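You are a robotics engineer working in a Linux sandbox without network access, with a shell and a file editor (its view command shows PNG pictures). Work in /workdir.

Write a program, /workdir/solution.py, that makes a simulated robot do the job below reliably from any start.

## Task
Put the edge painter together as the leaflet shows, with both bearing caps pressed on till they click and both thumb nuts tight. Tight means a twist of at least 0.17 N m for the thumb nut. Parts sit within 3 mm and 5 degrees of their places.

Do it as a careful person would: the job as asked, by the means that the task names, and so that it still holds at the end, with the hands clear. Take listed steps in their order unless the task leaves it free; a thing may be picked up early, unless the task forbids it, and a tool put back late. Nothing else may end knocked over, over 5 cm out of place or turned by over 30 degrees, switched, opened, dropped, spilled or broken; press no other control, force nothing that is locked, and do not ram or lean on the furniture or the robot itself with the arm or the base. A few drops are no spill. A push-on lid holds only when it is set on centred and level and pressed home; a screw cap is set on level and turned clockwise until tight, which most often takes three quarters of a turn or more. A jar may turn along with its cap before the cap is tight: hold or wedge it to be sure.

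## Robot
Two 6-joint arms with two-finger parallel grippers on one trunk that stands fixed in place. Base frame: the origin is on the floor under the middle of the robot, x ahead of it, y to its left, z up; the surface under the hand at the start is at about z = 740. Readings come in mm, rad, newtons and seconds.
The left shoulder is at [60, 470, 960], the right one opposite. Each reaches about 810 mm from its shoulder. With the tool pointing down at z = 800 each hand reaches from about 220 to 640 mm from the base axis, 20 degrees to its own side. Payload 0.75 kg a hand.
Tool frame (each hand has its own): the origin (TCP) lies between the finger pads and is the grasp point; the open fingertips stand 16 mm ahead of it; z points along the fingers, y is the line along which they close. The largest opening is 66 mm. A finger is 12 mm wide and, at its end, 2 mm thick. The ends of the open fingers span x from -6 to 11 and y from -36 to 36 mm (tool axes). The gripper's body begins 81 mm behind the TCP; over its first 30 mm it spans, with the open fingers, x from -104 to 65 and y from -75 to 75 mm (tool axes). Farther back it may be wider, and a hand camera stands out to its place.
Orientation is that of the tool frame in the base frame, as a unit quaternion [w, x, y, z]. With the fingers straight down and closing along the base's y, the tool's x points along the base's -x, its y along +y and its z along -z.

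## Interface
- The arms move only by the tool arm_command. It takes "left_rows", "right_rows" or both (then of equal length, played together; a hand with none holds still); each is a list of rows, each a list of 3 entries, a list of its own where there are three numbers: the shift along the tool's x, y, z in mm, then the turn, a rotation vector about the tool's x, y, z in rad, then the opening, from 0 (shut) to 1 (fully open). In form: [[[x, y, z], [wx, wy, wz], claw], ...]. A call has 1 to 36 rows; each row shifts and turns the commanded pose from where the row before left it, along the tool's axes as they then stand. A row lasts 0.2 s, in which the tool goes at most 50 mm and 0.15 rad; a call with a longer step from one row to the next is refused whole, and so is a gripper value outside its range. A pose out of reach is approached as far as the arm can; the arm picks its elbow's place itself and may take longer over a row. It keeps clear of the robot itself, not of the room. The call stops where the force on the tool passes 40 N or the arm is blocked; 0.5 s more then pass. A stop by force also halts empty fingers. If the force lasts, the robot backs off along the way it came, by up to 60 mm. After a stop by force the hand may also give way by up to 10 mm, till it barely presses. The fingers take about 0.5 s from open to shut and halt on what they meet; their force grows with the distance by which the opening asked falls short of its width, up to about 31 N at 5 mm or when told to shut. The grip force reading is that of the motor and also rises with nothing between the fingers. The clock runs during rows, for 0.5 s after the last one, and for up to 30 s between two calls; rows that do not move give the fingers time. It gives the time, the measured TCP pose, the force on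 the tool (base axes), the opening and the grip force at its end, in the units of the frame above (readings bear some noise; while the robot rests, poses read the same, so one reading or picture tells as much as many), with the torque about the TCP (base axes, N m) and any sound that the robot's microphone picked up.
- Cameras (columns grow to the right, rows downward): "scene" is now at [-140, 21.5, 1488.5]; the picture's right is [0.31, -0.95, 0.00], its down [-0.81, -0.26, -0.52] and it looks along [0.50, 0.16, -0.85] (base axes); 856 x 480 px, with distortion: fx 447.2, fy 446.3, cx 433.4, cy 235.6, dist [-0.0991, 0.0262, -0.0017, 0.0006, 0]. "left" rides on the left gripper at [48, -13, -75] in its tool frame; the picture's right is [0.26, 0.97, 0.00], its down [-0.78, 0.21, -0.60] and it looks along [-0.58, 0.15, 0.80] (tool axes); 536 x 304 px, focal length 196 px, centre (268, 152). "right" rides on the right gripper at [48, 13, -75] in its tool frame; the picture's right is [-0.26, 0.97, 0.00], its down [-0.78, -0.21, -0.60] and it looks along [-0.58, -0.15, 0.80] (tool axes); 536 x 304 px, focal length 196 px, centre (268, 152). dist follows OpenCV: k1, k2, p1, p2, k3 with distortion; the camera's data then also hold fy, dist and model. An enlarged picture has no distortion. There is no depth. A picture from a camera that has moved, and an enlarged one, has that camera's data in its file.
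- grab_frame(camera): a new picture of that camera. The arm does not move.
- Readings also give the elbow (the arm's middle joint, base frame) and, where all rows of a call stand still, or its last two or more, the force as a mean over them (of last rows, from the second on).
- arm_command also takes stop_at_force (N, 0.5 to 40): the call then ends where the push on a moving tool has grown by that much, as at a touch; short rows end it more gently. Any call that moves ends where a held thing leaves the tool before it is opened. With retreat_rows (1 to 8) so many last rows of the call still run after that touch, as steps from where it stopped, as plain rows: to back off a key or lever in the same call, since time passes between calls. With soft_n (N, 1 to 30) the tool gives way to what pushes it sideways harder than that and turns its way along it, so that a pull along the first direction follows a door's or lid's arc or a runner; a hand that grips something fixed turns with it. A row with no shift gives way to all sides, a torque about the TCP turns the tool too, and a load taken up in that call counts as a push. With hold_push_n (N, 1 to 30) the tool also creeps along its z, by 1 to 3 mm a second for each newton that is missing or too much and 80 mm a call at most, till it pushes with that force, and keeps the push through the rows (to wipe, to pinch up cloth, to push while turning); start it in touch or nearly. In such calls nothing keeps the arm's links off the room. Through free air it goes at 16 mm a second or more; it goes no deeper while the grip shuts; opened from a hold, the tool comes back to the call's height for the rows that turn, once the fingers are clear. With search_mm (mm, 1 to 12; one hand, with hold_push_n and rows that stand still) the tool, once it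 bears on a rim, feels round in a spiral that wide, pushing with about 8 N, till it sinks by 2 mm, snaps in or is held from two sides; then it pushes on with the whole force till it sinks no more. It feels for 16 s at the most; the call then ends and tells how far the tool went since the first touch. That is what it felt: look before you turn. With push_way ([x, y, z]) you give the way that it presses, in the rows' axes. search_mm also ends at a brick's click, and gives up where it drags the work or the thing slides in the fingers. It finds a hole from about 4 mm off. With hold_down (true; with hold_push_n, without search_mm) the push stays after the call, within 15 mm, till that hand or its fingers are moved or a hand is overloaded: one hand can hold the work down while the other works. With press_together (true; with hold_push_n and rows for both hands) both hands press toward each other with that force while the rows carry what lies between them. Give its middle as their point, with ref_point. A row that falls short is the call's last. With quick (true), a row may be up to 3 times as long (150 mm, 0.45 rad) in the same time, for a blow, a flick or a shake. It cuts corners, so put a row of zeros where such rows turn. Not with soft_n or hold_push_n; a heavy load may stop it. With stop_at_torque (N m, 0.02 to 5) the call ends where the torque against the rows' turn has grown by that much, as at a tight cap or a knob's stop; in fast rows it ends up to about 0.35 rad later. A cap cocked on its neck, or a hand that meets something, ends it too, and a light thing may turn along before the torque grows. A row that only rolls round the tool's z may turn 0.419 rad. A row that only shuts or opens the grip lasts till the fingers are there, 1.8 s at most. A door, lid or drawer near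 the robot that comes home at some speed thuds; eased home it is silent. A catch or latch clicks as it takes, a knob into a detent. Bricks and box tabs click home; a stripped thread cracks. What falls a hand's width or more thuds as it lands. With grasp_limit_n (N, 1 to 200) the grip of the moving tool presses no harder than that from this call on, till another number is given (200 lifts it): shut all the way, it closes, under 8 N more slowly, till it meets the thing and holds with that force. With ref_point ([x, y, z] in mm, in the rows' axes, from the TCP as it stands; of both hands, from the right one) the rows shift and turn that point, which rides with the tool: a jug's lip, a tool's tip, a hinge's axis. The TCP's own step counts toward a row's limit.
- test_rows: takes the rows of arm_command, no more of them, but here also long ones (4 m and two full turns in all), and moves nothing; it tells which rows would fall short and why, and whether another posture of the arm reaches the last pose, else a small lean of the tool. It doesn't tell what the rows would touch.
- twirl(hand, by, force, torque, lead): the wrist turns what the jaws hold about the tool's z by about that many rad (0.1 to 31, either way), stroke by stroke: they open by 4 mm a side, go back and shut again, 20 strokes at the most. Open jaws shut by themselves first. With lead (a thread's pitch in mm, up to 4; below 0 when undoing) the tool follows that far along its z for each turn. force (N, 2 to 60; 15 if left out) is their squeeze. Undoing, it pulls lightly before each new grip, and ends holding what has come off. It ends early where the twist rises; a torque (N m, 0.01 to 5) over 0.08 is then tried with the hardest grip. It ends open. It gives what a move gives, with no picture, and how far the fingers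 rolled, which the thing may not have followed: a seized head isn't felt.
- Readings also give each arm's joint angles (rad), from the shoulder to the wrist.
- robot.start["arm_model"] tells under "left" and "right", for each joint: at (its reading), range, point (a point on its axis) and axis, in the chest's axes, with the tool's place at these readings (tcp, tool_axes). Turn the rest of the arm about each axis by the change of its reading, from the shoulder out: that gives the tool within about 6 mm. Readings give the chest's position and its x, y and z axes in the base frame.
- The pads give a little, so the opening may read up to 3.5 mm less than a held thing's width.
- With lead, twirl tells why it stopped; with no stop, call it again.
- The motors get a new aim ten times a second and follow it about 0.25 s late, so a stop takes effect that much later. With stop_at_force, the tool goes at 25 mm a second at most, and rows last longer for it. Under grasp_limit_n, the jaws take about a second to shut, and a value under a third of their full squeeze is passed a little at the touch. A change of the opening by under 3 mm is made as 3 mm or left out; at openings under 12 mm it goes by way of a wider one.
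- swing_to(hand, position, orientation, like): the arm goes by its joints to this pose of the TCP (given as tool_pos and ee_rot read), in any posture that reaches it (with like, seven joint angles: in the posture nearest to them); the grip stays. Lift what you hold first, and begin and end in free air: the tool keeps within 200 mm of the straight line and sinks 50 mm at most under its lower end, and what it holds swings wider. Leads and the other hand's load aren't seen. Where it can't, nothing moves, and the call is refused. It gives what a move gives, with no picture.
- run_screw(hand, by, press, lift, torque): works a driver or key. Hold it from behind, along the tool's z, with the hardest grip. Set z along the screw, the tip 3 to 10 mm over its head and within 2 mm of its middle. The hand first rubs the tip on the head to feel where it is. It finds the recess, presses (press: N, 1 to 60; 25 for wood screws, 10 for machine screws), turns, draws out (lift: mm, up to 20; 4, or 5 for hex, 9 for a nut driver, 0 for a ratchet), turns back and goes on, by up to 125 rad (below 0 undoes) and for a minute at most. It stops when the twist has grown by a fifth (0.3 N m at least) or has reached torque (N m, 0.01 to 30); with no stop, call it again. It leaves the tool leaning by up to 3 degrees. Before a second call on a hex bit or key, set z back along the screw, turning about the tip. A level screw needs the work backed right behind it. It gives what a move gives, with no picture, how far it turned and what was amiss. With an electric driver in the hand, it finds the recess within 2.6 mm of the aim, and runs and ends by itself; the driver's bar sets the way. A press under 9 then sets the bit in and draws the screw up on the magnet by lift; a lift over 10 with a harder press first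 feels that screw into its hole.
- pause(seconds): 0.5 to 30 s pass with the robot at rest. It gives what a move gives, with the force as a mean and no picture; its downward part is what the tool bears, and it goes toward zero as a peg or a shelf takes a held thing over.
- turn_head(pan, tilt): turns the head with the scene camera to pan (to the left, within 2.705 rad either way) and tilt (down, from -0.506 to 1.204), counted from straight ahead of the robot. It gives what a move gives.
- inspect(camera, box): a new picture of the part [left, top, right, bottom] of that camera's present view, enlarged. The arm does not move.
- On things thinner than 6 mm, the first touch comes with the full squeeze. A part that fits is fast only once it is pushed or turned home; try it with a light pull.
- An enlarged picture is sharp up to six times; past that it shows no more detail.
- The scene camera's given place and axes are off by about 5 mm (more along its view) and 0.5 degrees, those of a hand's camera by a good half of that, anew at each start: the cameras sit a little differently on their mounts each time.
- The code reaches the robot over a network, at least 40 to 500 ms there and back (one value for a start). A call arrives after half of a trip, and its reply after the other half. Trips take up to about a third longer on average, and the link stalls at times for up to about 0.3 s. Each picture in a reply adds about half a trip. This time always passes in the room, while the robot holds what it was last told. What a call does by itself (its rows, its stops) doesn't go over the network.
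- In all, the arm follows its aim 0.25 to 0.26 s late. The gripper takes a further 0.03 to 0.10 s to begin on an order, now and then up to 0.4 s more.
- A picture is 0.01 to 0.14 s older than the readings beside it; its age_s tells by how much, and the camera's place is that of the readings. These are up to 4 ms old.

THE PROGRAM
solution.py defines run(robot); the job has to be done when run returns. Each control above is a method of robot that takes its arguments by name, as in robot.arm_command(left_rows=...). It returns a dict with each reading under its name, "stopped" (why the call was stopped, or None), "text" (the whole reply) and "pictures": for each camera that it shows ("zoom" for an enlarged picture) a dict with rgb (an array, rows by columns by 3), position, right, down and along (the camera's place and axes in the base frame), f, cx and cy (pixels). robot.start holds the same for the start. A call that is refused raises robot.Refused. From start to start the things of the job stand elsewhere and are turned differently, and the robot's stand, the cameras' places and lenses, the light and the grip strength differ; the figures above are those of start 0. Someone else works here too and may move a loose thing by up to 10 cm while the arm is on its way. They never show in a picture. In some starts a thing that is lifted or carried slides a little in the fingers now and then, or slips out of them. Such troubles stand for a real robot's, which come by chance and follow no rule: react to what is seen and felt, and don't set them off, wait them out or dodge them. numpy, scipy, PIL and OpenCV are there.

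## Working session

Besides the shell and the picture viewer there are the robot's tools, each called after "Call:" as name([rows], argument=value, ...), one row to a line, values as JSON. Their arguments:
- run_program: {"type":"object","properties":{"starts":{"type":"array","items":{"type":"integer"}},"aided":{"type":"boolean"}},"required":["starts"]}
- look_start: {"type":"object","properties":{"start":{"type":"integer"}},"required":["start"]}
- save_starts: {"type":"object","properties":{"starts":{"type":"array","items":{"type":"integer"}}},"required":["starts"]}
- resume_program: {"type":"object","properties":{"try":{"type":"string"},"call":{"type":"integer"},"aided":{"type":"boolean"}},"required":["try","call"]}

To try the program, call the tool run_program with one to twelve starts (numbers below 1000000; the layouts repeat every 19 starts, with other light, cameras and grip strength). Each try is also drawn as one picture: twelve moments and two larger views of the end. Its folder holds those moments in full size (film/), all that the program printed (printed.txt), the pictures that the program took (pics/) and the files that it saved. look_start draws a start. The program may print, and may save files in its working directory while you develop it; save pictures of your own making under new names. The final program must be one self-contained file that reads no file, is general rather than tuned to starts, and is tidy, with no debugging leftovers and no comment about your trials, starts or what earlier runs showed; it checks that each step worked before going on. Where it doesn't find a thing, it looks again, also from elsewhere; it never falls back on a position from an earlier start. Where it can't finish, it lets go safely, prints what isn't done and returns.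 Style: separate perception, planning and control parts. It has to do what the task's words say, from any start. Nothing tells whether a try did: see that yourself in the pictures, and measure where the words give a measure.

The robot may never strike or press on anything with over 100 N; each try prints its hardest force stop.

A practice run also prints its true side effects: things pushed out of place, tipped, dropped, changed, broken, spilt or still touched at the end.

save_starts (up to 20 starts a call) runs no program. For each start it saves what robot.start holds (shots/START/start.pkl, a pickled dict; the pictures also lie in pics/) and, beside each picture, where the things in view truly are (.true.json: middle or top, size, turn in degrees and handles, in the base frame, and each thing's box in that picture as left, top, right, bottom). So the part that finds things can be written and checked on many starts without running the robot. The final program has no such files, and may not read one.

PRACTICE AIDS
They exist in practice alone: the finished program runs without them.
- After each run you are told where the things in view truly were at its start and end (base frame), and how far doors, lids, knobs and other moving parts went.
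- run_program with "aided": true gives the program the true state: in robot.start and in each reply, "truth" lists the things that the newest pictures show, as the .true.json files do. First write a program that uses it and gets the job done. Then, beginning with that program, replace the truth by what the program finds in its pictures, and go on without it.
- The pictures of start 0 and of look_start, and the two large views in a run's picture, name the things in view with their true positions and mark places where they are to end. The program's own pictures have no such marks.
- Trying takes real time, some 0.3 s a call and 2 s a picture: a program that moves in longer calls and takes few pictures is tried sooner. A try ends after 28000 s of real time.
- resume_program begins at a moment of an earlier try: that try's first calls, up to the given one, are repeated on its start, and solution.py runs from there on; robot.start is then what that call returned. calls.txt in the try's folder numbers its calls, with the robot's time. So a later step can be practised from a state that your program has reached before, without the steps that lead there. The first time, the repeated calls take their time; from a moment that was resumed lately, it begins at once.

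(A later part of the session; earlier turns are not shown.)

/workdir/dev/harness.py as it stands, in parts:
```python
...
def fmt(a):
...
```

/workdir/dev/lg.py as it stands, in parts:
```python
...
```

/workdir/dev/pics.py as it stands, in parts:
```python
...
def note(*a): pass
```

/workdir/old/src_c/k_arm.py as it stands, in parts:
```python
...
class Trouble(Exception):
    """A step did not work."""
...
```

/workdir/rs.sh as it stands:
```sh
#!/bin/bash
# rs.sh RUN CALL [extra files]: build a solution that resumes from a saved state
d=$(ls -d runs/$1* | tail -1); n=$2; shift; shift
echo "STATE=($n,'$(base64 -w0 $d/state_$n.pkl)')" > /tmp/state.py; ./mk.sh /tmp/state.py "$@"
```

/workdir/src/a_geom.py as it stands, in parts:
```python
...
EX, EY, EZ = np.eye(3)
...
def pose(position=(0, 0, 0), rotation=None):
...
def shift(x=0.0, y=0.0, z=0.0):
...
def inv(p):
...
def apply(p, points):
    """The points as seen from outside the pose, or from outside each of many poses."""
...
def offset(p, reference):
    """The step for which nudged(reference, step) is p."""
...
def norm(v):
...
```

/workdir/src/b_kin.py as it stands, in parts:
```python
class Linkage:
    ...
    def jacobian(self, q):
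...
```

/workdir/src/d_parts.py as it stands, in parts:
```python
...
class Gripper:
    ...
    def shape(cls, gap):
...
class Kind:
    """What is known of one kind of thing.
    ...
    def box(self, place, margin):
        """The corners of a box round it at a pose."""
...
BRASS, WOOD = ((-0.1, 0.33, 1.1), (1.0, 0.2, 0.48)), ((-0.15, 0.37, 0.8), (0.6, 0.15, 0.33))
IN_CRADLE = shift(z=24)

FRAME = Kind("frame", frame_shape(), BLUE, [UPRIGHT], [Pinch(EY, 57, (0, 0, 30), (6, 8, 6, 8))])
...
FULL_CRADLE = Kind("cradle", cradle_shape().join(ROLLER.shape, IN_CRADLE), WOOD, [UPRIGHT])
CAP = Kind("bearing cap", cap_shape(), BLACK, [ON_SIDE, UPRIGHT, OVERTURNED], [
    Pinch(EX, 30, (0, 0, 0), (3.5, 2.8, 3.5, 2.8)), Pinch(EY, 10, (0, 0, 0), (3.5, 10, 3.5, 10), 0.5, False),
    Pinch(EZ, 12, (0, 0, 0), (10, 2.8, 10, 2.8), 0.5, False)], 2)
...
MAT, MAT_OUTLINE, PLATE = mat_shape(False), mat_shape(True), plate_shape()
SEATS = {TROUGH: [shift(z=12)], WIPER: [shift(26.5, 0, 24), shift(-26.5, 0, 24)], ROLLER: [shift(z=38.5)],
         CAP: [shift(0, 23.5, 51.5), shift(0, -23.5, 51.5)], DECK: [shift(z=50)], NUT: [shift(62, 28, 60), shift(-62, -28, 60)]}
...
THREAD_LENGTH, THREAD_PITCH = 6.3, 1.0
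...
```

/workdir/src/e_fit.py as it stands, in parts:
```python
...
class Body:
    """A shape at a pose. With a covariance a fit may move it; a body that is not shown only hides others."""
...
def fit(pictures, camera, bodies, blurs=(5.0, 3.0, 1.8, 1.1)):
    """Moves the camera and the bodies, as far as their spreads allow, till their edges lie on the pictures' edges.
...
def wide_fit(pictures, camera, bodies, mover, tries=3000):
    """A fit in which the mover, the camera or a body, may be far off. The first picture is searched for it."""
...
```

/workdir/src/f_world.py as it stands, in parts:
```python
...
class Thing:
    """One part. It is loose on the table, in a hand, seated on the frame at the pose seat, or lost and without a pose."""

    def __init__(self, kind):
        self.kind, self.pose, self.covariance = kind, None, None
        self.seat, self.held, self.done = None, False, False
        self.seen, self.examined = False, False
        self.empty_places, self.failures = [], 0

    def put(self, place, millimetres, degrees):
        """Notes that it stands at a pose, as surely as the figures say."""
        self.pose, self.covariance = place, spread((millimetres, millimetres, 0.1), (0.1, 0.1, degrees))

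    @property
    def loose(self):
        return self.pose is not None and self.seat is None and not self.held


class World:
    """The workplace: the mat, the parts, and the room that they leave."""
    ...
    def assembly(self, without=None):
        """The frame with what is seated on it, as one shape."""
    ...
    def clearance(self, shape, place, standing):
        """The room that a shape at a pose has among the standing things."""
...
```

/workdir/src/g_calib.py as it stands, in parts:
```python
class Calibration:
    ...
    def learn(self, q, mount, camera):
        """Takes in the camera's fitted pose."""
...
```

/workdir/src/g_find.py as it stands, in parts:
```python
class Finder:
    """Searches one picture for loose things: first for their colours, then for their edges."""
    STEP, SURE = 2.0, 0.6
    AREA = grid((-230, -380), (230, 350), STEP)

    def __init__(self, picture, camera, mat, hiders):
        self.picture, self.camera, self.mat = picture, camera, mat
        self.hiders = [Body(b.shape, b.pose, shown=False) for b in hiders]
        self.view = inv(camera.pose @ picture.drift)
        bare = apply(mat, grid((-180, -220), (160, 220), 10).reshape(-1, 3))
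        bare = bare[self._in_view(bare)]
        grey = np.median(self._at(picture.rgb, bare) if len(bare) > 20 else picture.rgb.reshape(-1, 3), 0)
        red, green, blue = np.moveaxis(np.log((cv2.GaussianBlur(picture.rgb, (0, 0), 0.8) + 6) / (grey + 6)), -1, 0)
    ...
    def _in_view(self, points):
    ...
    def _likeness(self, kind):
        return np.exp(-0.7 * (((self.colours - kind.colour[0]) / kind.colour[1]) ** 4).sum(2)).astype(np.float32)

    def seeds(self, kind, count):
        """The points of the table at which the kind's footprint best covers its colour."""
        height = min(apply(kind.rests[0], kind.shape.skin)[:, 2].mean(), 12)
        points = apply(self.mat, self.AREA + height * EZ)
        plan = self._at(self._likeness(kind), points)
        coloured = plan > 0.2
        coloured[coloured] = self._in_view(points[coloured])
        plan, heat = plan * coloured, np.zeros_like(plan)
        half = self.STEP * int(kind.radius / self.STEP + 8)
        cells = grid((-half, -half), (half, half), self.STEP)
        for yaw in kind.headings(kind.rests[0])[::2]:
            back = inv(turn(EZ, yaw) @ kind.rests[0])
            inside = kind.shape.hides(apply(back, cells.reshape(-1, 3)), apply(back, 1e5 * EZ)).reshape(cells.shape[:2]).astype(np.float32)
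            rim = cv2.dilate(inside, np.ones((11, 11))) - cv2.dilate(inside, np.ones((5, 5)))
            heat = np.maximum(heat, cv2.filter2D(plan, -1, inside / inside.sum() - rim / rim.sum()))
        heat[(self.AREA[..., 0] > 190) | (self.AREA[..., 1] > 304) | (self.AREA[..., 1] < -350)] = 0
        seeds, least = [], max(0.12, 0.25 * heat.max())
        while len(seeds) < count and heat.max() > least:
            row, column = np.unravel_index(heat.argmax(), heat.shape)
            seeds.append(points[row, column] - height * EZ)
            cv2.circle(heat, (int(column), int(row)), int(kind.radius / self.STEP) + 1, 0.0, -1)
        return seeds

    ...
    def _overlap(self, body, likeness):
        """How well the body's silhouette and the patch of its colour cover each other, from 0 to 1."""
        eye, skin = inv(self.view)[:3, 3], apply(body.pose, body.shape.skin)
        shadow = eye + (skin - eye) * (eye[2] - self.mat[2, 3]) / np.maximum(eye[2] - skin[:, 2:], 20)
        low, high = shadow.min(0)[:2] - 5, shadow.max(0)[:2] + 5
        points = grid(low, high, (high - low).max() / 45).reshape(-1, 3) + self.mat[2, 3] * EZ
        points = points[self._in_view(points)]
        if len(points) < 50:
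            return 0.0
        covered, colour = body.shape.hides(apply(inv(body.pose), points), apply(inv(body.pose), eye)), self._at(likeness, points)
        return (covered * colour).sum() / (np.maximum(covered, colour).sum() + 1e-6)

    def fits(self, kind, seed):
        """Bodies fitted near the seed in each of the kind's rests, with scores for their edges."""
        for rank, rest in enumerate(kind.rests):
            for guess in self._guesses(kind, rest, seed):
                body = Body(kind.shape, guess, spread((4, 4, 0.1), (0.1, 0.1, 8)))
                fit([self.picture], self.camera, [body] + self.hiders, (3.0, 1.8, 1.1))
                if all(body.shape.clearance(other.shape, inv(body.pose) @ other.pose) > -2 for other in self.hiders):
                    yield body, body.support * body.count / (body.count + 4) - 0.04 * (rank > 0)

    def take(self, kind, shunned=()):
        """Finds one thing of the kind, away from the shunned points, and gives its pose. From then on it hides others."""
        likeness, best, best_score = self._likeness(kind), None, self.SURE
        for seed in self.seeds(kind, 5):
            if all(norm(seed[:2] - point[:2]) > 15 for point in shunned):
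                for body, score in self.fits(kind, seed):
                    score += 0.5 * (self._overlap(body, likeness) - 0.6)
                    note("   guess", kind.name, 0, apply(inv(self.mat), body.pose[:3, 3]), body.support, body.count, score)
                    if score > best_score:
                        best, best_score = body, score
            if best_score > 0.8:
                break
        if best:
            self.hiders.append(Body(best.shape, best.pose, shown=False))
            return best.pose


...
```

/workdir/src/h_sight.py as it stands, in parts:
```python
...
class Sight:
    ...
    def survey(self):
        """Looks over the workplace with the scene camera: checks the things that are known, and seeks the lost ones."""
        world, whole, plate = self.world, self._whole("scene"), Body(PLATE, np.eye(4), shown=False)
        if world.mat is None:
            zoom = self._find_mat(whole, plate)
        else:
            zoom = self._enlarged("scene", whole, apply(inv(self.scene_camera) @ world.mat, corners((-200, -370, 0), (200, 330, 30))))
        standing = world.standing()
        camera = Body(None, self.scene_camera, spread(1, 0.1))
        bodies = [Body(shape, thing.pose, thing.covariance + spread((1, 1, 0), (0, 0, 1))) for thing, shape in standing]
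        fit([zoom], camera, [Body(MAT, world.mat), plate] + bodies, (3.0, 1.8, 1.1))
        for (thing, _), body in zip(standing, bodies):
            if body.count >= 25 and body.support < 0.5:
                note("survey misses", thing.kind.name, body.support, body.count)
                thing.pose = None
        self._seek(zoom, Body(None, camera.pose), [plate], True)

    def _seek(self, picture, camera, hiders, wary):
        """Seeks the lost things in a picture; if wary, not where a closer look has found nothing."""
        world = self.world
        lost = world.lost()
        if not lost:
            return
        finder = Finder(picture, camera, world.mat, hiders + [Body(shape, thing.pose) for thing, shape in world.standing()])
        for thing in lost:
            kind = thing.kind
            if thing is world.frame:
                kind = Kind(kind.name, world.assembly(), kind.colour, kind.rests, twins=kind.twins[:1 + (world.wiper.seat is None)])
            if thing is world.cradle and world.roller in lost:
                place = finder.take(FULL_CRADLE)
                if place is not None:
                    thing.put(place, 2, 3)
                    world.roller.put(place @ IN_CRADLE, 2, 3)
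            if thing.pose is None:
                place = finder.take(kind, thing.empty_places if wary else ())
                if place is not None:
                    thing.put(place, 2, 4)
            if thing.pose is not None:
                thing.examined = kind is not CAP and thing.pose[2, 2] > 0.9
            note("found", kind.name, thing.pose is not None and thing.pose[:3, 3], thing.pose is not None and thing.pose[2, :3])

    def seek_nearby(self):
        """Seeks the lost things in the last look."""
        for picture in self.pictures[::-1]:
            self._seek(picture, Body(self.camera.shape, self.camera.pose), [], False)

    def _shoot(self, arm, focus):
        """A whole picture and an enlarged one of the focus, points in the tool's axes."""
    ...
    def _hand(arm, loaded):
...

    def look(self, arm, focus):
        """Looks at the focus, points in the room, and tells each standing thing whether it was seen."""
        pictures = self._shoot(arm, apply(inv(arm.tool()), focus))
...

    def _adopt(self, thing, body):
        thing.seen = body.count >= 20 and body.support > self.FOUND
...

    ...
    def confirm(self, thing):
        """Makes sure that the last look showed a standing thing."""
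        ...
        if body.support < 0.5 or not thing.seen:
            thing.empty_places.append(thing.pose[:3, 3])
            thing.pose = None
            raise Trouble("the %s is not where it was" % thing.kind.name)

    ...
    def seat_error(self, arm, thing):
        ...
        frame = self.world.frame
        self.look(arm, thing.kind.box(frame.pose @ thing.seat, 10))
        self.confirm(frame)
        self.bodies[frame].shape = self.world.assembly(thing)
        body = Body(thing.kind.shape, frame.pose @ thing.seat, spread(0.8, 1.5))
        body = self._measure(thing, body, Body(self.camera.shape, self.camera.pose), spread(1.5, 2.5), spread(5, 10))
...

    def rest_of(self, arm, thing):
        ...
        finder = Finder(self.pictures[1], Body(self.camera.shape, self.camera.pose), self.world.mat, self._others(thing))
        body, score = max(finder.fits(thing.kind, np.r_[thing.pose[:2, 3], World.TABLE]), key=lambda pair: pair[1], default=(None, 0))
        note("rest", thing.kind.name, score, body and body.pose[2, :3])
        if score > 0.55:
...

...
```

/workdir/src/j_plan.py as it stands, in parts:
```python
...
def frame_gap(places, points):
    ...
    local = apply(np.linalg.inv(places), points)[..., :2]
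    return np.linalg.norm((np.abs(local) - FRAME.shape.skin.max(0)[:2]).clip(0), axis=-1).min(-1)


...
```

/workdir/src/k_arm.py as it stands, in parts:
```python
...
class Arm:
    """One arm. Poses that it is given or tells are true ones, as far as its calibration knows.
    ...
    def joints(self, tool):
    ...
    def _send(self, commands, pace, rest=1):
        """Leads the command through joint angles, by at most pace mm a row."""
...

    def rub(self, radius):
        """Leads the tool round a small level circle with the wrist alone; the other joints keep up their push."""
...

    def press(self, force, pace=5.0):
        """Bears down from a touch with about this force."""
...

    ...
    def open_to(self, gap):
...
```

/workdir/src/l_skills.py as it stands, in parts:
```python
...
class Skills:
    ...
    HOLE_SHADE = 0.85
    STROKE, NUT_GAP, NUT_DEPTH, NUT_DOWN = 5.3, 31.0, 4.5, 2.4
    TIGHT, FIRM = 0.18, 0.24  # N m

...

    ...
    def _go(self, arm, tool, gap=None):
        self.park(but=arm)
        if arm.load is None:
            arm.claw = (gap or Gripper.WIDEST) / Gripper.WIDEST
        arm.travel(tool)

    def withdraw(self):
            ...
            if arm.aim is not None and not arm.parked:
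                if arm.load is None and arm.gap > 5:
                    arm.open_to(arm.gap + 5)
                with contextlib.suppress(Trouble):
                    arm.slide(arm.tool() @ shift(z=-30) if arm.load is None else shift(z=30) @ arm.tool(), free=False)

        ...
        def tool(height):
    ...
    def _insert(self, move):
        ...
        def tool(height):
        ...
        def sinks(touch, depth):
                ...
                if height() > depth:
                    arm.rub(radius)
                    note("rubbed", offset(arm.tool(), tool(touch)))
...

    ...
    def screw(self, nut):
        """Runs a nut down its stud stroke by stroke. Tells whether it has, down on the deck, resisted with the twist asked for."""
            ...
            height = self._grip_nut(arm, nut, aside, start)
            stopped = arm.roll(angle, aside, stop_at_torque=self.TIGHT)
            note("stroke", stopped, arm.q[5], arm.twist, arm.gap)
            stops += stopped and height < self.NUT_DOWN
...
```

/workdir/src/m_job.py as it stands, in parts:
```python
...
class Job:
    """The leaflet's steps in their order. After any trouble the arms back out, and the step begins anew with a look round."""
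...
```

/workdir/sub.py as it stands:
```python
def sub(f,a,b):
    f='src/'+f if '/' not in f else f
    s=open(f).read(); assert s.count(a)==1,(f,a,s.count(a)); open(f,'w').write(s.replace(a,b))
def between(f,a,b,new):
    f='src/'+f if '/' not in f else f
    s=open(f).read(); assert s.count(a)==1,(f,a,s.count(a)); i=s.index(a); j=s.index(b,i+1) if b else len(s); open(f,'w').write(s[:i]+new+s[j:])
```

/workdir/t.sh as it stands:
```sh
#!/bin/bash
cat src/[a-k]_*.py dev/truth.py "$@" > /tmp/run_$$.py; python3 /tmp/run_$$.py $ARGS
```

```bash
cd /workdir && cat > /tmp/e.py <<'EOF'
from sub import *
between('k_arm.py','    def rub(self, radius):','    def press(', '''    def rub(self, tool, radius):
        """Leads the tool round a small level circle about a pose with the wrist alone; the other joints keep up their push."""
        angles = np.linspace(0, 2 * np.pi, 9) + radius
        circle = radius * np.column_stack([np.cos(angles), np.sin(angles), 0 * angles])
        by_wrist = np.vstack([np.zeros((3, 3)), np.linalg.inv(self.linkage.jacobian(self.q)[[0, 1, 5], 3:])])
        centre = self.linkage.joints(self.aim) + by_wrist @ (0.8 * offset(tool, self.tool())[[0, 1, 5]].clip(-3, 3))
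        self._send([*(centre + circle @ by_wrist.T), centre], 40)

''')
sub('l_skills.py','arm.rub(radius)','arm.rub(tool(touch), radius)')
sub('l_skills.py','''                if arm.load is None and arm.gap > 5:
                    arm.open_to(arm.gap + 5)
''','''                if arm.load is None:
                    arm.open_to(arm.gap + 6)
''')
between('h_sight.py','    def look(self, arm, focus):','    def _adopt', '''    def look(self, arm, focus, unsure=None):
        """Looks at the focus, points in the room, and tells each standing thing whether it was seen.

        A seated thing that is unsure has no say in where the frame stands.
        """
        world, pictures = self.world, self._shoot(arm, apply(inv(arm.tool()), focus))
        standing, hand = world.standing(unsure), self._hand(arm, arm.load is not None)
        for doubt in (0, 1, 4):
            arm.calibration.doubt(doubt)
            camera = Body(hand, *arm.calibration.camera(arm.q, arm.mount))
            self.bodies = {thing: Body(shape, thing.pose, thing.covariance) for thing, shape in standing}
            if unsure:
                self.bodies[unsure] = Body(unsure.kind.shape, world.frame.pose @ unsure.seat, shown=False)
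            bodies = [Body(MAT, world.mat), *self.bodies.values()]
            if doubt or np.trace(camera.covariance[:3, :3]) > 3.0 ** 2:
                wide_fit(pictures, camera, bodies, camera)
            else:
                fit(pictures[:1], camera, bodies, (4.0, 2.5, 1.6))
                fit(pictures, camera, bodies, (3.0, 1.8, 1.1))
            quality = max(camera.support, bodies[0].support * (bodies[0].count > 120))
            if quality > self.GOOD:
                break
        self.pictures, self.camera = pictures, camera
        if quality < self.FOUND or camera.count < 60:
            raise Trouble("the %s camera's view makes no sense" % arm.hand)
        arm.calibration.learn(arm.q, arm.mount, camera)
        for thing, body in self.bodies.items():
            self._adopt(thing, body)

''')
sub('h_sight.py','''        self.look(arm, thing.kind.box(frame.pose @ thing.seat, 10))
        self.confirm(frame)
        self.bodies[frame].shape = self.world.assembly(thing)
''','''        self.look(arm, thing.kind.box(frame.pose @ thing.seat, 10), thing)
        self.confirm(frame)
''')
sub('l_skills.py','''        if place is not None:
            nut.seat = shift(z=np.clip(place[2, 3], home, home + THREAD_LENGTH + 1) - nut.seat[2, 3]) @ nut.seat
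''','''        if place is None or norm(place[:2, 3] - nut.seat[:2, 3]) > 3:
            raise Trouble("the thumb nut is not on its stud")
        nut.seat = shift(z=np.clip(place[2, 3], home, home + THREAD_LENGTH + 1) - nut.seat[2, 3]) @ nut.seat
''')
sub('l_skills.py','''            stopped = arm.roll(angle, aside, stop_at_torque=self.TIGHT)
''','''            if height > self.NUT_CAUGHT:
                arm.press(self.NUT_PUSH)
            stopped = arm.roll(angle, aside, stop_at_torque=self.TIGHT)
''')
sub('l_skills.py','''    STROKE, NUT_GAP, NUT_DEPTH, NUT_DOWN = 5.3, 31.0, 4.5, 2.4
''','''    STROKE, NUT_GAP, NUT_DEPTH, NUT_PUSH = 5.3, 31.0, 4.5, 9.0
    NUT_CAUGHT, NUT_DOWN = 4.6, 2.4  # heights over its seat below which a nut has caught the thread, and is on the deck
''')
EOF
python3 /tmp/e.py && cat > dev/x30.py <<'EOF'
def main(robot):
    job=Job(robot);sk=job.skills;nut=[n for n in job.world.nuts if n.seat is not None][0]
    _roll=Arm.roll
    def roll(s,angle,*a,**k):
        p=s.tool();r=_roll(s,angle,*a,**k)
        if 'stop_at_torque' in k: print('roll',fmt(offset(s.tool(),p))[:16],r,NOTES[-2][:50] if 0 else [x for x in NOTES if 'at nut' in x][-1])
        return r
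    Arm.roll=roll
    print(sk.screw(nut))
EOF
./rs.sh 027_start7 514 dev/x30.py; ls -d /workdir/runs/027*7*; head -3 runs/027_start7/calls.txt
```

```text
/workdir/runs/027_start7
1 2.0 s swing_to
2 3.8 s swing_to
3 5.0 s turn_head
```

Call:
resume_program(try="027_start7", call=514, aided=true)

```text
start 7: the program ran to its end; ended at 850 s after 108 calls; force stops 0; side effects: none; picture: runs/028_start7/film.png
truly, at the start (base frame, mm): edge painter frame middle [379.0, 19.0, 772.0], turned 56.0 degrees; paint trough middle [407.0, 226.0, 751.0], turned 134.0 degrees; paint roller middle [295.0, 156.0, 764.0], turned -85.0 degrees; paint wiper middle [489.0, 166.0, 751.0], turned -18.0 degrees; guide deck middle [440.0, -233.0, 748.0], turned 102.0 degrees; bearing cap middle [527.0, -47.0, 745.0], turned 76.0 degrees; bearing cap middle [490.0, -95.0, 745.0], turned -155.0 degrees; thumb nut middle [355.0, -293.0, 747.0], turned 134.0 degrees; thumb nut middle [289.0, -124.0, 747.0], turned -167.0 degrees; roller cradle middle [295.0, 155.0, 754.0], turned -85.0 degrees; case lid middle [390.0, -400.0, 767.0], turned 0.0 degrees; knurled handle nut middle [265.0, 360.0, 748.0], turned -90.0 degrees; knurled handle nut middle [320.0, 360.0, 748.0], turned -90.0 degrees; oval turn lock middle [395.0, 345.0, 749.0], turned -90.0 degrees
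truly, at the end (base frame, mm): edge painter frame middle [343.0, 12.0, 772.0], turned 58.0 degrees; paint trough middle [343.0, 12.0, 763.0], turned 58.0 degrees; paint roller middle [343.0, 11.0, 779.0], turned 59.0 degrees; paint wiper middle [358.0, 34.0, 775.0], turned 58.0 degrees; guide deck middle [343.0, 11.0, 798.0], turned -121.0 degrees; bearing cap middle [363.0, -1.0, 792.0], turned 58.0 degrees; bearing cap middle [323.0, 24.0, 792.0], turned -122.0 degrees; thumb nut middle [334.0, -56.0, 800.0], turned 114.0 degrees; thumb nut middle [289.0, -124.0, 747.0], turned -167.0 degrees; roller cradle middle [295.0, 154.0, 754.0], turned -85.0 degrees; rivet cap middle [320.0, 473.0, 745.0], turned -90.0 degrees; rivet cap middle [320.0, 421.0, 745.0], turned -90.0 degrees; rivet cap middle [320.0, 525.0, 745.0], turned -90.0 degrees; rivet cap middle [265.0, 473.0, 745.0], turned -90.0 degrees; strap keeper middle [385.0, 505.0, 744.0], turned -90.0 degrees; strap keeper middle [385.0, 425.0, 744.0], turned -90.0 degrees
roll [1.8 -0.9 -1.0 | False 523 at nut [-0.5 0.1 -0.1 | 0.1 -0.1 -0.1] 6.23
roll [2.0 -1.2 -1.1 | False 532 at nut [0.2 0.1 0.6 | 0.2 -0.0 -0.3] 5.29
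roll [4.2 -1.4 -0.4 | False 544 at nut [0.8 0.5 0.1 | 0.0 -0.2 -1.2] 4.57
roll [3.2 -1.0 -0.9 | False 552 at nut [0.1 1.1 1.6 | -0.4 -0.1 -0.8] 3.87
roll [2.8 -1.0 -0.7 | False 561 at nut [-0.1 1.1 2.4 | -0.7 0.2 -1.4] 2.93
roll [2.9 -1.0 -0.9 | False 579 at nut [0.3 0.9 -0.7 | -0.2 0.3 -1.8] 2.08
roll [2.8 -2.0 -0.5 | False 587 at nut [0.1 -1.0 -0.5 | -0.8 0.5 -1.2] 1.17
roll [0.3 1.9 0.4 | - True 596 at nut [-0.1 1.8 1.9 | -0.8 0.8 -1.2] 0.38
roll [-0.7 -0.1 0.1 | True 605 at nut [-0.0 1.5 0.8 | 0.4 0.1 0.7] 0.20
roll [-0.8 1.2 0.2 |  True 616 at nut [0.8 1.2 1.9 | 0.2 0.2 0.1] 0.44
True
calls 622 clock 850 real 106
```

```bash
cd /workdir && ARGS="027_start5 305 316" ./t.sh dev/lg.py | cut -c1-60,120-; grep -E "^(30[0-9]|31[0-9]|32[0-9]) " runs/027_start5/notes.txt | grep -v guess | cut -c1-220; ls runs | tr '\n' ' '; grep -l "left the\|slipped" runs/*/notes.txt
```

```text
306 arm_c 499.0  248.3 136.2 760.8 |e  -1.9  4.1 -8.5 |lag  -0.04 |g 41.7 
307 arm_c 500.0  248.7 136.2 760.7 |e  -1.8  3.1 -4.0 |lag   0.00 |g 41.7 
308 arm_c 501.4  247.1 138.1 755.0 |e  -1.2  1.6 -1.9 |lag   0.01 |g 41.7 
309 arm_c 502.9  246.7 138.7 754.4 |e  -1.6  2.2 -2.5 |lag  -0.02 |g 29.1 
312 arm_c 506.1  247.6 138.4 789.8 |e  -5.3  8.4-17.5 |lag  -0.02 |g 29.1 
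313 arm_c 508.2  250.6 139.0 849.4 |e -58.2-19.2 -4.6 |lag    0.03 |g 0.0 stopped in row 5 (left hand): the held thing left the tool; 
314 swing 509.2  250.9 138.6 849.4 |e  -2.0  3.1 -9.4 |lag  -0.02 |g 0.0 
315 arm_c 511.1  256.9 136.5 879.5 |e  -4.6  5.5-17.5 |lag   0.02 |g 0.0 
316 arm_c 519.1  344.5 437.11038.4 |e   2.2 -2.6 -8.1 |lag   0.00 |g 0.0 
302 look left [-0.3 -0.1 0.3 | -0.0 -0.0 -0.0] sup 0.84 n 895 fr80 nu84 ca82 1.0s
305 look left [0.2 -0.0 0.1 | -0.0 -0.0 0.0] sup 0.83 n 748 nu79 ca81 1.3s
306 lined up 1 1.00 6.28
308 settled [1.0 -1.8 0.4 | -0.4 -0.7 -0.3]
309   shut 29.10 21.90
311 look left [-0.2 0.0 -0.1 | 0.0 0.1 0.0] sup 0.83 n 373 nu76 1.7s
311    measured 0.84 0.84 0.00
311 hold bearing cap [-0.7 0.1 0.3 | 0.0 -1.1 -0.1] 0.84 268
313 EXTRA arm_command stopped in row 5 (left hand): the held thing left the tool; the commanded pose is now the measured one {}
314 TROUBLE the bearing cap slipped out of the fingers
315 STATE bearing cap
320 MOVE bearing cap left w30 lean 22>22 skew 0 [245. 147.] -> [338. 154.] 
324 look left [-0.1 -0.1 0.1 | 0.1 0.0 -0.0] sup 0.74 n 937 fr71 nu84 ca44 1.5s
324    measured 0.45 0.82 0.00
324 sought bearing cap [1.9 0.0 -0.1 | 0.0 0.1 6.7] 0.82 352
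327 look left [-0.0 0.1 0.1 | 0.0 -0.0 -0.0] sup 0.83 n 762 nu78 ca82 1.2s
328 lined up 1 0.83 6.19
002_start1 003_start1 004_start1 005_start1 006_start1 007_start1 008_start1 009_start19 009_start20 009_start21 009_start22 009_start23 009_start24 009_start25 009_start26 009_start27 009_start28 010_start29 010_start30 010_start31 010_start32 010_start33 010_start34 010_start35 010_start36 010_start37 011_start1 012_start1 013_start1 014_start1 015_start1 016_start1 017_start1 018_start1 019_start1 020_start9 021_start9 022_start9 023_start9 024_start9 025_start9 026_start0 026_start2 026_start3 026_start4 027_start0 027_start10 027_start2 027_start4 027_start5 027_start6 027_start7 027_start8 028_start7 runs/021_start9/notes.txt
runs/025_start9/notes.txt
runs/027_start5/notes.txt
```

```bash
cd /workdir && for r in 021_start9 025_start9; do grep -B6 -A3 -E "left the|slipped" runs/$r/notes.txt | grep -vE "measured|look" | cut -c1-170; echo; done; grep -h " hold " runs/027*/notes.txt | awk '{gsub(/[\[\]|]/,""); n=NF; m=0; for(i=n-7;i<=n-5;i++){v=$i<0?-$i:$i; if(v>m)m=v}; r=0; for(i=n-4;i<=n-2;i++){v=$i<0?-$i:$i; if(v>r)r=v}; if(m>1.5||r>3) print}'
```

```text
82 EXTRA twirl the jaws are shut, and hold nothing {'fingers rolled': 0.0, 'strokes': 0}

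832 settled [0.4 -1.9 3.4 | -0.2 -0.2 -0.3]
834 lined up 0 0.88 6.45
836 settled [-0.6 -0.8 1.2 | 0.0 0.0 0.1]
837 at nut [-1.2 -0.3 0.4 | 0.3 0.3 0.1] 0.16
838   shut 20.90 23.80
838   yaw ([400.0, 98.0], -67.0, [201.0, 82.0])
841 TEST 0 4.50 0.15 2.00 -0.00 0.00 ([400.0, 98.0], -67.0, [201.0, 82.0]) ([408.0, 93.0], -73.0, [183.0, 82.0])
845 sought frame [8.3 -5.0 0.1 | -0.1 -0.0 -6.1] 0.63 642

125 hold wiper 0.0 0.1 3.2  0.2 0.5 0.2 0.82 218
310 hold bearing cap -1.0 0.3 1.9  -0.0 -0.3 -0.1 0.69 192
258 hold bearing cap -2.1 0.9 3.6  0.2 -0.9 -0.2 0.77 194
325 hold bearing cap 1.2 0.4 -1.7  0.6 0.9 0.6 0.83 104
347 hold bearing cap -1.1 -0.7 2.0  0.3 -0.7 -0.1 0.80 194
93 hold trough -4.9 0.7 4.4  -0.5 1.1 0.4 0.75 438
98 hold trough -1.8 -0.1 2.1  -0.2 -1.6 0.1 0.84 452
251 hold bearing cap -0.8 -0.0 3.0  0.3 0.0 -0.2 0.83 192
585 hold thumb nut 1.7 -0.0 0.1  0.7 -1.0 -0.0 0.77 236
384 hold bearing cap 0.5 0.3 1.9  -0.2 0.5 -0.0 0.86 200
157 hold trough -0.3 -0.1 3.5  0.2 -1.4 0.1 0.83 482
198 hold wiper 0.0 -0.1 1.8  0.1 -0.2 -0.4 0.82 218
426 hold bearing cap -2.4 -0.0 1.8  -0.1 1.3 0.1 0.86 192
```

```bash
cd /workdir && cat > /tmp/e.py <<'EOF'
from sub import *
sub('g_find.py','''    STEP, SURE = 2.0, 0.6
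''','''    STEP, SURE = 2.0, 0.6
    LEDGES = (12, 15, 53)  # heights of the frame's foot, the trough's floor and the deck, on which a dropped thing may lie
''')
sub('g_find.py','''    def seeds(self, kind, count):
        """The points of the table at which the kind's footprint best covers its colour."""
        height = min(apply(kind.rests[0], kind.shape.skin)[:, 2].mean(), 12)
        points = apply(self.mat, self.AREA + height * EZ)
''','''    def seeds(self, kind, level, count):
        """The points of the table, or of things at a level above it, at which the kind's footprint best covers its colour."""
        height = min(apply(kind.rests[0], kind.shape.skin)[:, 2].mean(), 12)
        points = apply(self.mat, self.AREA + (level + height) * EZ)
''')
sub('g_find.py','''        seeds, least = [], max(0.12, 0.25 * heat.max())
''','''        if level:
            heat[heat > 0.1] *= ~self._in_view(points[heat > 0.1] - (height + 1.5) * EZ)
        seeds, least = [], max(0.12, 0.25 * heat.max())
''')
sub('g_find.py','''        shadow = eye + (skin - eye) * (eye[2] - self.mat[2, 3]) / np.maximum(eye[2] - skin[:, 2:], 20)
''','''        level = skin[:, 2].min() + 0.5
        shadow = eye + (skin - eye) * (eye[2] - level) / np.maximum(eye[2] - skin[:, 2:], 20)
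''')
sub('g_find.py',".reshape(-1, 3) + self.mat[2, 3] * EZ",".reshape(-1, 3) + level * EZ")
sub('g_find.py','''    def take(self, kind, shunned=()):
        """Finds one thing of the kind, away from the shunned points, and gives its pose. From then on it hides others."""
        likeness, best, best_score = self._likeness(kind), None, self.SURE
        for seed in self.seeds(kind, 5):
''','''    def take(self, kind, shunned=(), dropped=False):
        """Finds one thing of the kind, away from the shunned points, and gives its pose. From then on it hides others."""
        likeness, best, best_score = self._likeness(kind), None, self.SURE
        for seed in (seed for level in (0, *self.LEDGES * dropped) for seed in self.seeds(kind, level, 5)):
''')
sub('h_sight.py',"finder.take(kind, thing.empty_places if wary else ())","finder.take(kind, thing.empty_places if wary else (), thing.failures > 0 and thing.kind in SEATS)")
sub('h_sight.py','''        body, score = max(finder.fits(thing.kind, np.r_[thing.pose[:2, 3], World.TABLE]), key=lambda pair: pair[1], default=(None, 0))
''','''        foot = np.r_[thing.pose[:2, 3], apply(thing.pose, thing.kind.shape.skin)[:, 2].min()]
        body, score = max(finder.fits(thing.kind, foot), key=lambda pair: pair[1], default=(None, 0))
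''')
EOF
python3 /tmp/e.py; grep -E "^(55[6-9]|5[6-9][0-9]|6[0-4][0-9]) " runs/027_start7/notes.txt | grep -E "STATE|TROUBLE|survey|found|sought" | cut -c1-150; ./rs.sh 027_start7 561
```

```text
556 TROUBLE the fingers missed the thumb nut on its stud
557 STATE thumb nut
559 TROUBLE stopped in row 6 (right hand): the arm was blocked; the commanded pose is now the measured one
561 STATE thumb nut
566 survey misses frame 0.38 1468
566 found frame False False
570 found frame False False
570 found frame False False
573 found frame False False
573 found frame False False
576 found frame False False
576 found frame False False
579 found frame False False
579 found frame False False
582 found frame False False
582 found frame False False
587 found frame False False
587 found frame False False
591 found frame False False
591 found frame False False
594 found frame False False
594 found frame [347.57 -33.5  739.97] [0. 0. 1.]
599 sought frame [-0.2 -0.1 -0.2 | -0.2 -0.1 0.5] 0.48 1114
599 TROUBLE the frame is not where it was
601 STATE thumb nut
605 found frame False False
608 found frame False False
608 found frame False False
611 found frame False False
611 found frame False False
614 found frame False False
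614 found frame False False
617 found frame False False
617 found frame False False
620 found frame False False
620 found frame False False
623 found frame False False
623 found frame False False
626 found frame False False
626 found frame False False
629 found frame False False
629 found frame False False
632 found frame False False
632 found frame False False
637 found frame False False
637 found frame False False
640 found frame False False
640 found frame [346.73 -32.84 739.98] [-0. -0.  1.]
645 sought frame [0.2 0.0 -0.1 | -0.1 0.1 0.1] 0.57 1456
648 TROUBLE the thumb nut does not sit in its place
```

Call:
resume_program(try="027_start7", call=561, aided=true)

```text
start 7: the program ran to its end; ended at 948 s after 63 calls; force stops 0; side effects: none; picture: runs/029_start7/film.png
truly, at the start (base frame, mm): edge painter frame middle [379.0, 19.0, 772.0], turned 56.0 degrees; paint trough middle [407.0, 226.0, 751.0], turned 134.0 degrees; paint roller middle [295.0, 156.0, 764.0], turned -85.0 degrees; paint wiper middle [489.0, 166.0, 751.0], turned -18.0 degrees; guide deck middle [440.0, -233.0, 748.0], turned 102.0 degrees; bearing cap middle [527.0, -47.0, 745.0], turned 76.0 degrees; bearing cap middle [490.0, -95.0, 745.0], turned -155.0 degrees; thumb nut middle [355.0, -293.0, 747.0], turned 134.0 degrees; thumb nut middle [289.0, -124.0, 747.0], turned -167.0 degrees; roller cradle middle [295.0, 155.0, 754.0], turned -85.0 degrees; case lid middle [390.0, -400.0, 767.0], turned 0.0 degrees; knurled handle nut middle [265.0, 360.0, 748.0], turned -90.0 degrees; knurled handle nut middle [320.0, 360.0, 748.0], turned -90.0 degrees; oval turn lock middle [395.0, 345.0, 749.0], turned -90.0 degrees
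truly, at the end (base frame, mm): edge painter frame middle [343.0, -32.0, 772.0], turned 61.0 degrees; paint trough middle [343.0, -32.0, 763.0], turned 61.0 degrees; paint roller middle [343.0, -32.0, 779.0], turned 62.0 degrees; paint wiper middle [357.0, -8.0, 775.0], turned 61.0 degrees; guide deck middle [343.0, -32.0, 798.0], turned -118.0 degrees; bearing cap middle [364.0, -43.0, 792.0], turned 61.0 degrees; bearing cap middle [322.0, -21.0, 792.0], turned -119.0 degrees; thumb nut middle [359.0, -72.0, 759.0], turned 62.0 degrees; thumb nut middle [289.0, -124.0, 747.0], turned -167.0 degrees; case lid middle [390.0, -400.0, 767.0], turned 0.0 degrees; rivet cap middle [320.0, 473.0, 745.0], turned -90.0 degrees; rivet cap middle [320.0, 421.0, 745.0], turned -90.0 degrees; rivet cap middle [320.0, 525.0, 745.0], turned -90.0 degrees; rivet cap middle [265.0, 473.0, 745.0], turned -90.0 degrees; strap keeper middle [385.0, 505.0, 744.0], turned -90.0 degrees; strap keeper middle [385.0, 425.0, 744.0], turned -90.0 degrees
Trying again: the thumb nut does not sit in its place
Trying again: the thumb nut is not where it was
Trying again: there is no way to move the thumb nut
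Trying again: there is no way to move the thumb nut
Trying again: there is no way to move the thumb nut
Trying again: there is no way to move the thumb nut
Giving up: there is no way to move the thumb nut
Not done: thumb nut, thumb nut
calls 624 clock 943 real 173
```

```bash
cd /workdir && grep -vE " look |measured" runs/029_start7/notes.txt | cut -c1-150 | head -70; ls runs/029_start7/L*; cat mj.py
```

```text
561 STATE thumb nut
566 survey misses frame 0.38 1469
566    guess frame 0 [-51.85 -51.13  -0.02] 0.71 1460 0.56
566    guess frame 0 [-51.93 -51.2   -0.02] 0.69 1471 0.54
566 found frame False False
570 found frame False False
570 found frame False False
573    guess frame 0 [-51.92 -51.24   0.  ] 0.74 1043 0.53
573    guess frame 0 [-51.91 -51.24   0.  ] 0.74 1043 0.53
573 found frame False False
573    guess frame 0 [-51.91 -51.99  -0.01] 0.76 1036 0.54
573    guess frame 0 [-51.9  -51.98  -0.01] 0.76 1036 0.54
573 found frame False False
576 found frame False False
576 found frame False False
579 found frame False False
579    guess frame 0 [-51.66 -51.28  -0.02] 0.72 1063 0.51
579    guess frame 0 [-51.67 -51.29  -0.02] 0.72 1063 0.51
579 found frame False False
582 found frame False False
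582    guess frame 0 [-51.82 -51.49  -0.05] 0.65 1198 0.44
582    guess frame 0 [-51.77 -51.4   -0.01] 0.71 1197 0.49
582 found frame False False
587 found frame False False
587 found frame False False
591 found frame False False
591 found frame False False
594 found frame False False
594    guess frame 0 [-51.35 -51.48  -0.03] 0.78 510 0.69
594    guess frame 0 [-51.44 -51.72  -0.03] 0.75 543 0.66
594 found frame [347.7  -33.1  739.96] [ 0. -0.  1.]
596 seated thumb nut [0.0 0.0 0.0 | -0.0 -0.0 0.0] 0.00 0
599 seated thumb nut [-0.1 0.8 -0.6 | 0.0 -1.5 0.2] 0.25 354
602 seated thumb nut [0.6 -0.1 0.2 | 0.7 -0.2 0.0] 0.24 244
602 TROUBLE the thumb nut does not sit in its place
604 STATE thumb nut
608    guess thumb nut 0 [ 82.3  311.33   7.  ] 0.41 181 0.16
608    guess thumb nut 0 [ 82.45 308.85  10.8 ] 0.60 182 0.28
608    guess thumb nut 0 [ 82.26 305.88  10.8 ] 0.61 182 0.35
608    guess thumb nut 0 [ -1.3 314.2   7. ] 0.65 181 0.61
608    guess thumb nut 0 [ -2.08 308.64  10.8 ] 0.61 115 0.46
608    guess thumb nut 0 [ -1.06 309.38  10.8 ] 0.61 165 0.48
608    guess thumb nut 0 [ 89.4  307.21   7.  ] 0.42 181 0.22
608    guess thumb nut 0 [ 82.49 308.8   10.8 ] 0.60 182 0.28
608    guess thumb nut 0 [ 82.38 306.18  10.8 ] 0.62 183 0.35
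608    guess thumb nut 0 [-93.82 119.61   7.  ] 0.41 146 0.10
608    guess thumb nut 0 [-110.43  114.66   10.8 ] 0.60 153 0.25
608    guess thumb nut 0 [-110.64  114.79   10.8 ] 0.61 164 0.26
608    guess thumb nut 0 [-112.89 -141.68   19.  ] 0.84 180 0.78
608    guess thumb nut 0 [-114.97 -141.05   22.8 ] 0.70 182 0.60
608    guess thumb nut 0 [-114.87 -140.74   22.8 ] 0.71 182 0.61
608    guess thumb nut 0 [-36.2  -91.62  19.  ] 0.85 45 0.76
608    guess thumb nut 0 [-37.95 -91.25  22.8 ] 0.85 32 0.69
608    guess thumb nut 0 [-37.36 -90.55  22.8 ] 0.85 31 0.69
608    guess thumb nut 0 [-114.57 -141.19   22.  ] 0.84 179 0.82
608    guess thumb nut 0 [-116.53 -139.94   25.8 ] 0.73 182 0.67
608    guess thumb nut 0 [-116.67 -140.54   25.8 ] 0.70 182 0.65
608 found thumb nut [ 284.93 -123.12  761.99] [0. 0. 1.]
608 MOVE thumb nut right w22 lean 7>7 skew 0 [ 285. -123.] -> [ 343. -101.] seat
611 sought thumb nut [0.3 -0.2 -0.0 | -0.0 0.0 -1.2] 0.26 322
611 TROUBLE the thumb nut is not where it was
614 STATE thumb nut
618    guess thumb nut 0 [ 82.32 311.31   7.  ] 0.41 181 0.16
618    guess thumb nut 0 [ 82.48 308.33  10.8 ] 0.60 183 0.29
618    guess thumb nut 0 [ 82.35 306.23  10.8 ] 0.61 182 0.34
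618    guess thumb nut 0 [ -1.73 314.12   7.  ] 0.60 181 0.57
618    guess thumb nut 0 [ -3.15 310.57  10.8 ] 0.68 115 0.56
618    guess thumb nut 0 [  0.9  310.37  10.8 ] 0.63 163 0.48
618    guess thumb nut 0 [ 88.84 310.53   7.  ] 0.43 181 0.19
618    guess thumb nut 0 [ 82.48 308.57  10.8 ] 0.61 182 0.29
runs/029_start7/L570.jpg
runs/029_start7/L573.jpg
runs/029_start7/L576.jpg
runs/029_start7/L579.jpg
runs/029_start7/L582.jpg
runs/029_start7/L587.jpg
runs/029_start7/L591.jpg
runs/029_start7/L594.jpg
runs/029_start7/L596.jpg
runs/029_start7/L599.jpg
runs/029_start7/L602.jpg
runs/029_start7/L611.jpg
import sys,glob,cv2,numpy as np
d=sys.argv[1]
if not d.startswith('runs'): d=sorted(glob.glob('runs/'+d+'*'))[-1]
ims=[]
for a in sys.argv[2:]:
    z=a.endswith('z');f=a.endswith('f');n=int(a.rstrip('zfp'))
    if a.endswith('p'): im=cv2.imread(glob.glob(f'{d}/pics/{n:03d}_*.png')[0]);im=(255*(im/255.)**0.7).astype('u1')
    else: im=cv2.imread(f'{d}/L{n:03d}.jpg')
    parts=[im[:,536:]] if z else [im[:,:536]] if f else [im] if a.endswith('p') else [im[:,:536],im[:,536:]]
    for p in parts:
        p=np.ascontiguousarray(p);cv2.putText(p,a,(4,14),0,0.5,(0,255,255),1);ims.append(p)
cols=2 if len(ims)<=4 else 3
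h=max(i.shape[0] for i in ims);w=max(i.shape[1] for i in ims);M=np.zeros((-(-len(ims)//cols)*h,cols*w,3),'u1')
for k,i in enumerate(ims): M[k//cols*h:k//cols*h+i.shape[0],k%cols*w:k%cols*w+i.shape[1]]=i
cv2.imwrite('v/a.png',M)
```

```bash
cd /workdir && cat > /tmp/e.py <<'EOF'
from sub import *
sub('g_find.py','''        return np.exp(-0.7 * (((self.colours - kind.colour[0]) / kind.colour[1]) ** 4).sum(2)).astype(np.float32)
''','''        misses = [(((self.colours - middle) / tolerance) ** 4).sum(2) for middle, tolerance in kind.colour.reshape(-1, 2, 3)]
        return np.exp(-0.7 * np.min(misses, 0)).astype(np.float32)

    def _at_workplace(self, points):
        """Whether points lie clear of the leaflets and of the neighbours' work."""
        x, y, _ = np.moveaxis(apply(inv(self.mat), points), -1, 0)
        return (x < 190) & (y < 304) & (y > -350)
''')
between('g_find.py','    def seeds(self','        height = min(','''    def seeds(self, kind, level, frame):
        """The points of the table, or of the frame at a level above it, at which the kind's footprint best covers its colour."""
''')
sub('g_find.py','''        heat[(self.AREA[..., 0] > 190) | (self.AREA[..., 1] > 304) | (self.AREA[..., 1] < -350)] = 0
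        if level:
            heat[heat > 0.1] *= ~self._in_view(points[heat > 0.1] - (height + 1.5) * EZ)
''','''        heat *= (np.abs(apply(inv(frame), points)[..., :2]) < FRAME_FOOT).all(-1) if level else self._at_workplace(points)
''')
sub('g_find.py','len(seeds) < count and','len(seeds) < 5 and')
sub('g_find.py','''                if all(body.shape.clearance(other.shape, inv(body.pose) @ other.pose) > -2 for other in self.hiders):
''','''                if self._at_workplace(body.pose[:3, 3]) and all(
                        body.shape.clearance(other.shape, inv(body.pose) @ other.pose) > -2 for other in self.hiders):
''')
between('g_find.py','    def take(self','            if all(norm(seed','''    def take(self, kind, shunned=(), frame=None):
        """Finds one thing of the kind, away from the shunned points, and gives its pose. From then on it hides others.

        Given the frame's pose, it is also sought on the frame.
        """
        likeness, best, best_score = self._likeness(kind), None, self.SURE
        for seed in (seed for level in (0, *self.LEDGES * (frame is not None)) for seed in self.seeds(kind, level, frame)):
''')
sub('d_parts.py','''IN_CRADLE = shift(z=24)
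''','''IN_CRADLE, FRAME_FOOT = shift(z=24), np.array([80, 42])
''')
sub('j_plan.py','FRAME.shape.skin.max(0)[:2]','FRAME_FOOT')
sub('f_world.py','''        self.kind, self.pose, self.covariance = kind, None, None
''','''        self.kind, self.pose, self.covariance, self.former = kind, None, None, None
''')
sub('f_world.py','''    @property
    def loose''','''    def lose(self):
        self.former, self.pose = self.pose, None

    @property
    def loose''')
sub('h_sight.py','''body.support, body.count)
                thing.pose = None
''','''body.support, body.count)
                thing.lose()
''')
sub('h_sight.py','''            thing.empty_places.append(thing.pose[:3, 3])
            thing.pose = None
''','''            thing.empty_places.append(thing.pose[:3, 3])
            thing.lose()
''')
between('h_sight.py','        for thing in lost:\n            kind = thing.kind','            note("found"','''        for thing in lost:
            if thing is world.cradle and world.roller in lost:
                place = finder.take(FULL_CRADLE)
                if place is not None:
                    thing.put(place, 2, 3)
                    world.roller.put(place @ IN_CRADLE, 2, 3)
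            if thing is world.frame:
                self._seek_frame(finder)
            elif thing.pose is None:
                place = finder.take(thing.kind, thing.empty_places if wary else (), world.frame.pose if thing.failures else None)
                if place is not None:
                    thing.put(place, 2, 4)
            thing.examined = thing.pose is not None and thing.kind is not CAP and thing.pose[2, 2] > 0.9
''')
sub('h_sight.py','note("found", kind.name','note("found", thing.kind.name')
sub('h_sight.py','''    def seek_nearby''','''    def _seek_frame(self, finder):
        """Seeks the frame with all that is seated on it. Of its two ends, that one is taken which has turned less."""
        frame = self.world.frame
        colours = [thing.kind.colour for thing in self.world.things if thing is frame or thing.seat is not None]
        headings = FRAME.twins[:1] if len(colours) > 1 else FRAME.twins
        place = finder.take(Kind(FRAME.name, self.world.assembly(), colours, FRAME.rests, twins=headings))
        if place is not None:
            frame.put(place @ FRAME.twins[int(frame.former is not None and place[:3, 0] @ frame.former[:3, 0] < 0)], 2, 4)

    def seek_nearby''')
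EOF
python3 /tmp/e.py; cat dev/pics.py | head -40; cat o.sh t.sh; for s in 0 4; do grep -E "not where" -A12 runs/027_start$s/notes.txt | grep -E "found|MOVE"; grep -B12 -E "not where" runs/027_start$s/notes.txt | grep MOVE; done
```

```text
import glob
def load_run(tag):
    d=sorted(glob.glob('runs/'+tag+'*'))[-1];log=pickle.load(open(d+'/log.pkl','rb'))
    files=sorted((f for f in glob.glob(d+'/pics/*.png') if not os.path.basename(f).startswith('000_')),key=lambda f:int(os.path.basename(f).split('_')[0]))
    shots=[(n,r) for n,name,k,r in log if name in('grab_frame','inspect')]
    assert len(files)==len(shots),(len(files),len(shots))
    table={n:(f,list(r['pictures'].values())[0],r.get('truth')) for (n,r),f in zip(shots,files)}
    def picture(n):
        f,data,_=table[n];return Picture(dict(data,rgb=cv2.imread(f)[...,::-1]))
    def pictures(n):
        a,b=picture(n-1),picture(n);b.drift=inv(a.camera)@b.camera;return [a,b]
    return {l['n']:l for l in pickle.load(open(d+'/looks.pkl','rb'))},pictures,table
def note(*a): pass
#!/bin/bash
# offline with harness: o.sh dev/tX.py ; load_state(tag,n) gives the job
cat src/[a-z]_*.py dev/truth.py dev/harness.py dev/off.py "$@" > /tmp/run_$$.py; python3 /tmp/run_$$.py $ARGS
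#!/bin/bash
cat src/[a-k]_*.py dev/truth.py "$@" > /tmp/run_$$.py; python3 /tmp/run_$$.py $ARGS
106 found wiper [311.58 198.17 740.01] [-0. -0.  1.]
106 MOVE wiper left w17 lean 7>7 skew 0 [312. 198.] -> [439. 102.] seat
96 MOVE wiper left w17 lean 0>0 skew 0 [284. 122.] -> [386.  93.] seat
538 found thumb nut [ 461.04 -126.31  747.01] [-0.  0.  1.]
538 MOVE thumb nut right w22 lean 0>0 skew 0 [ 461. -126.] -> [ 421. -131.] seat
528 MOVE thumb nut right w22 lean 0>0 skew 0 [ 525. -165.] -> [ 421. -130.] seat
```

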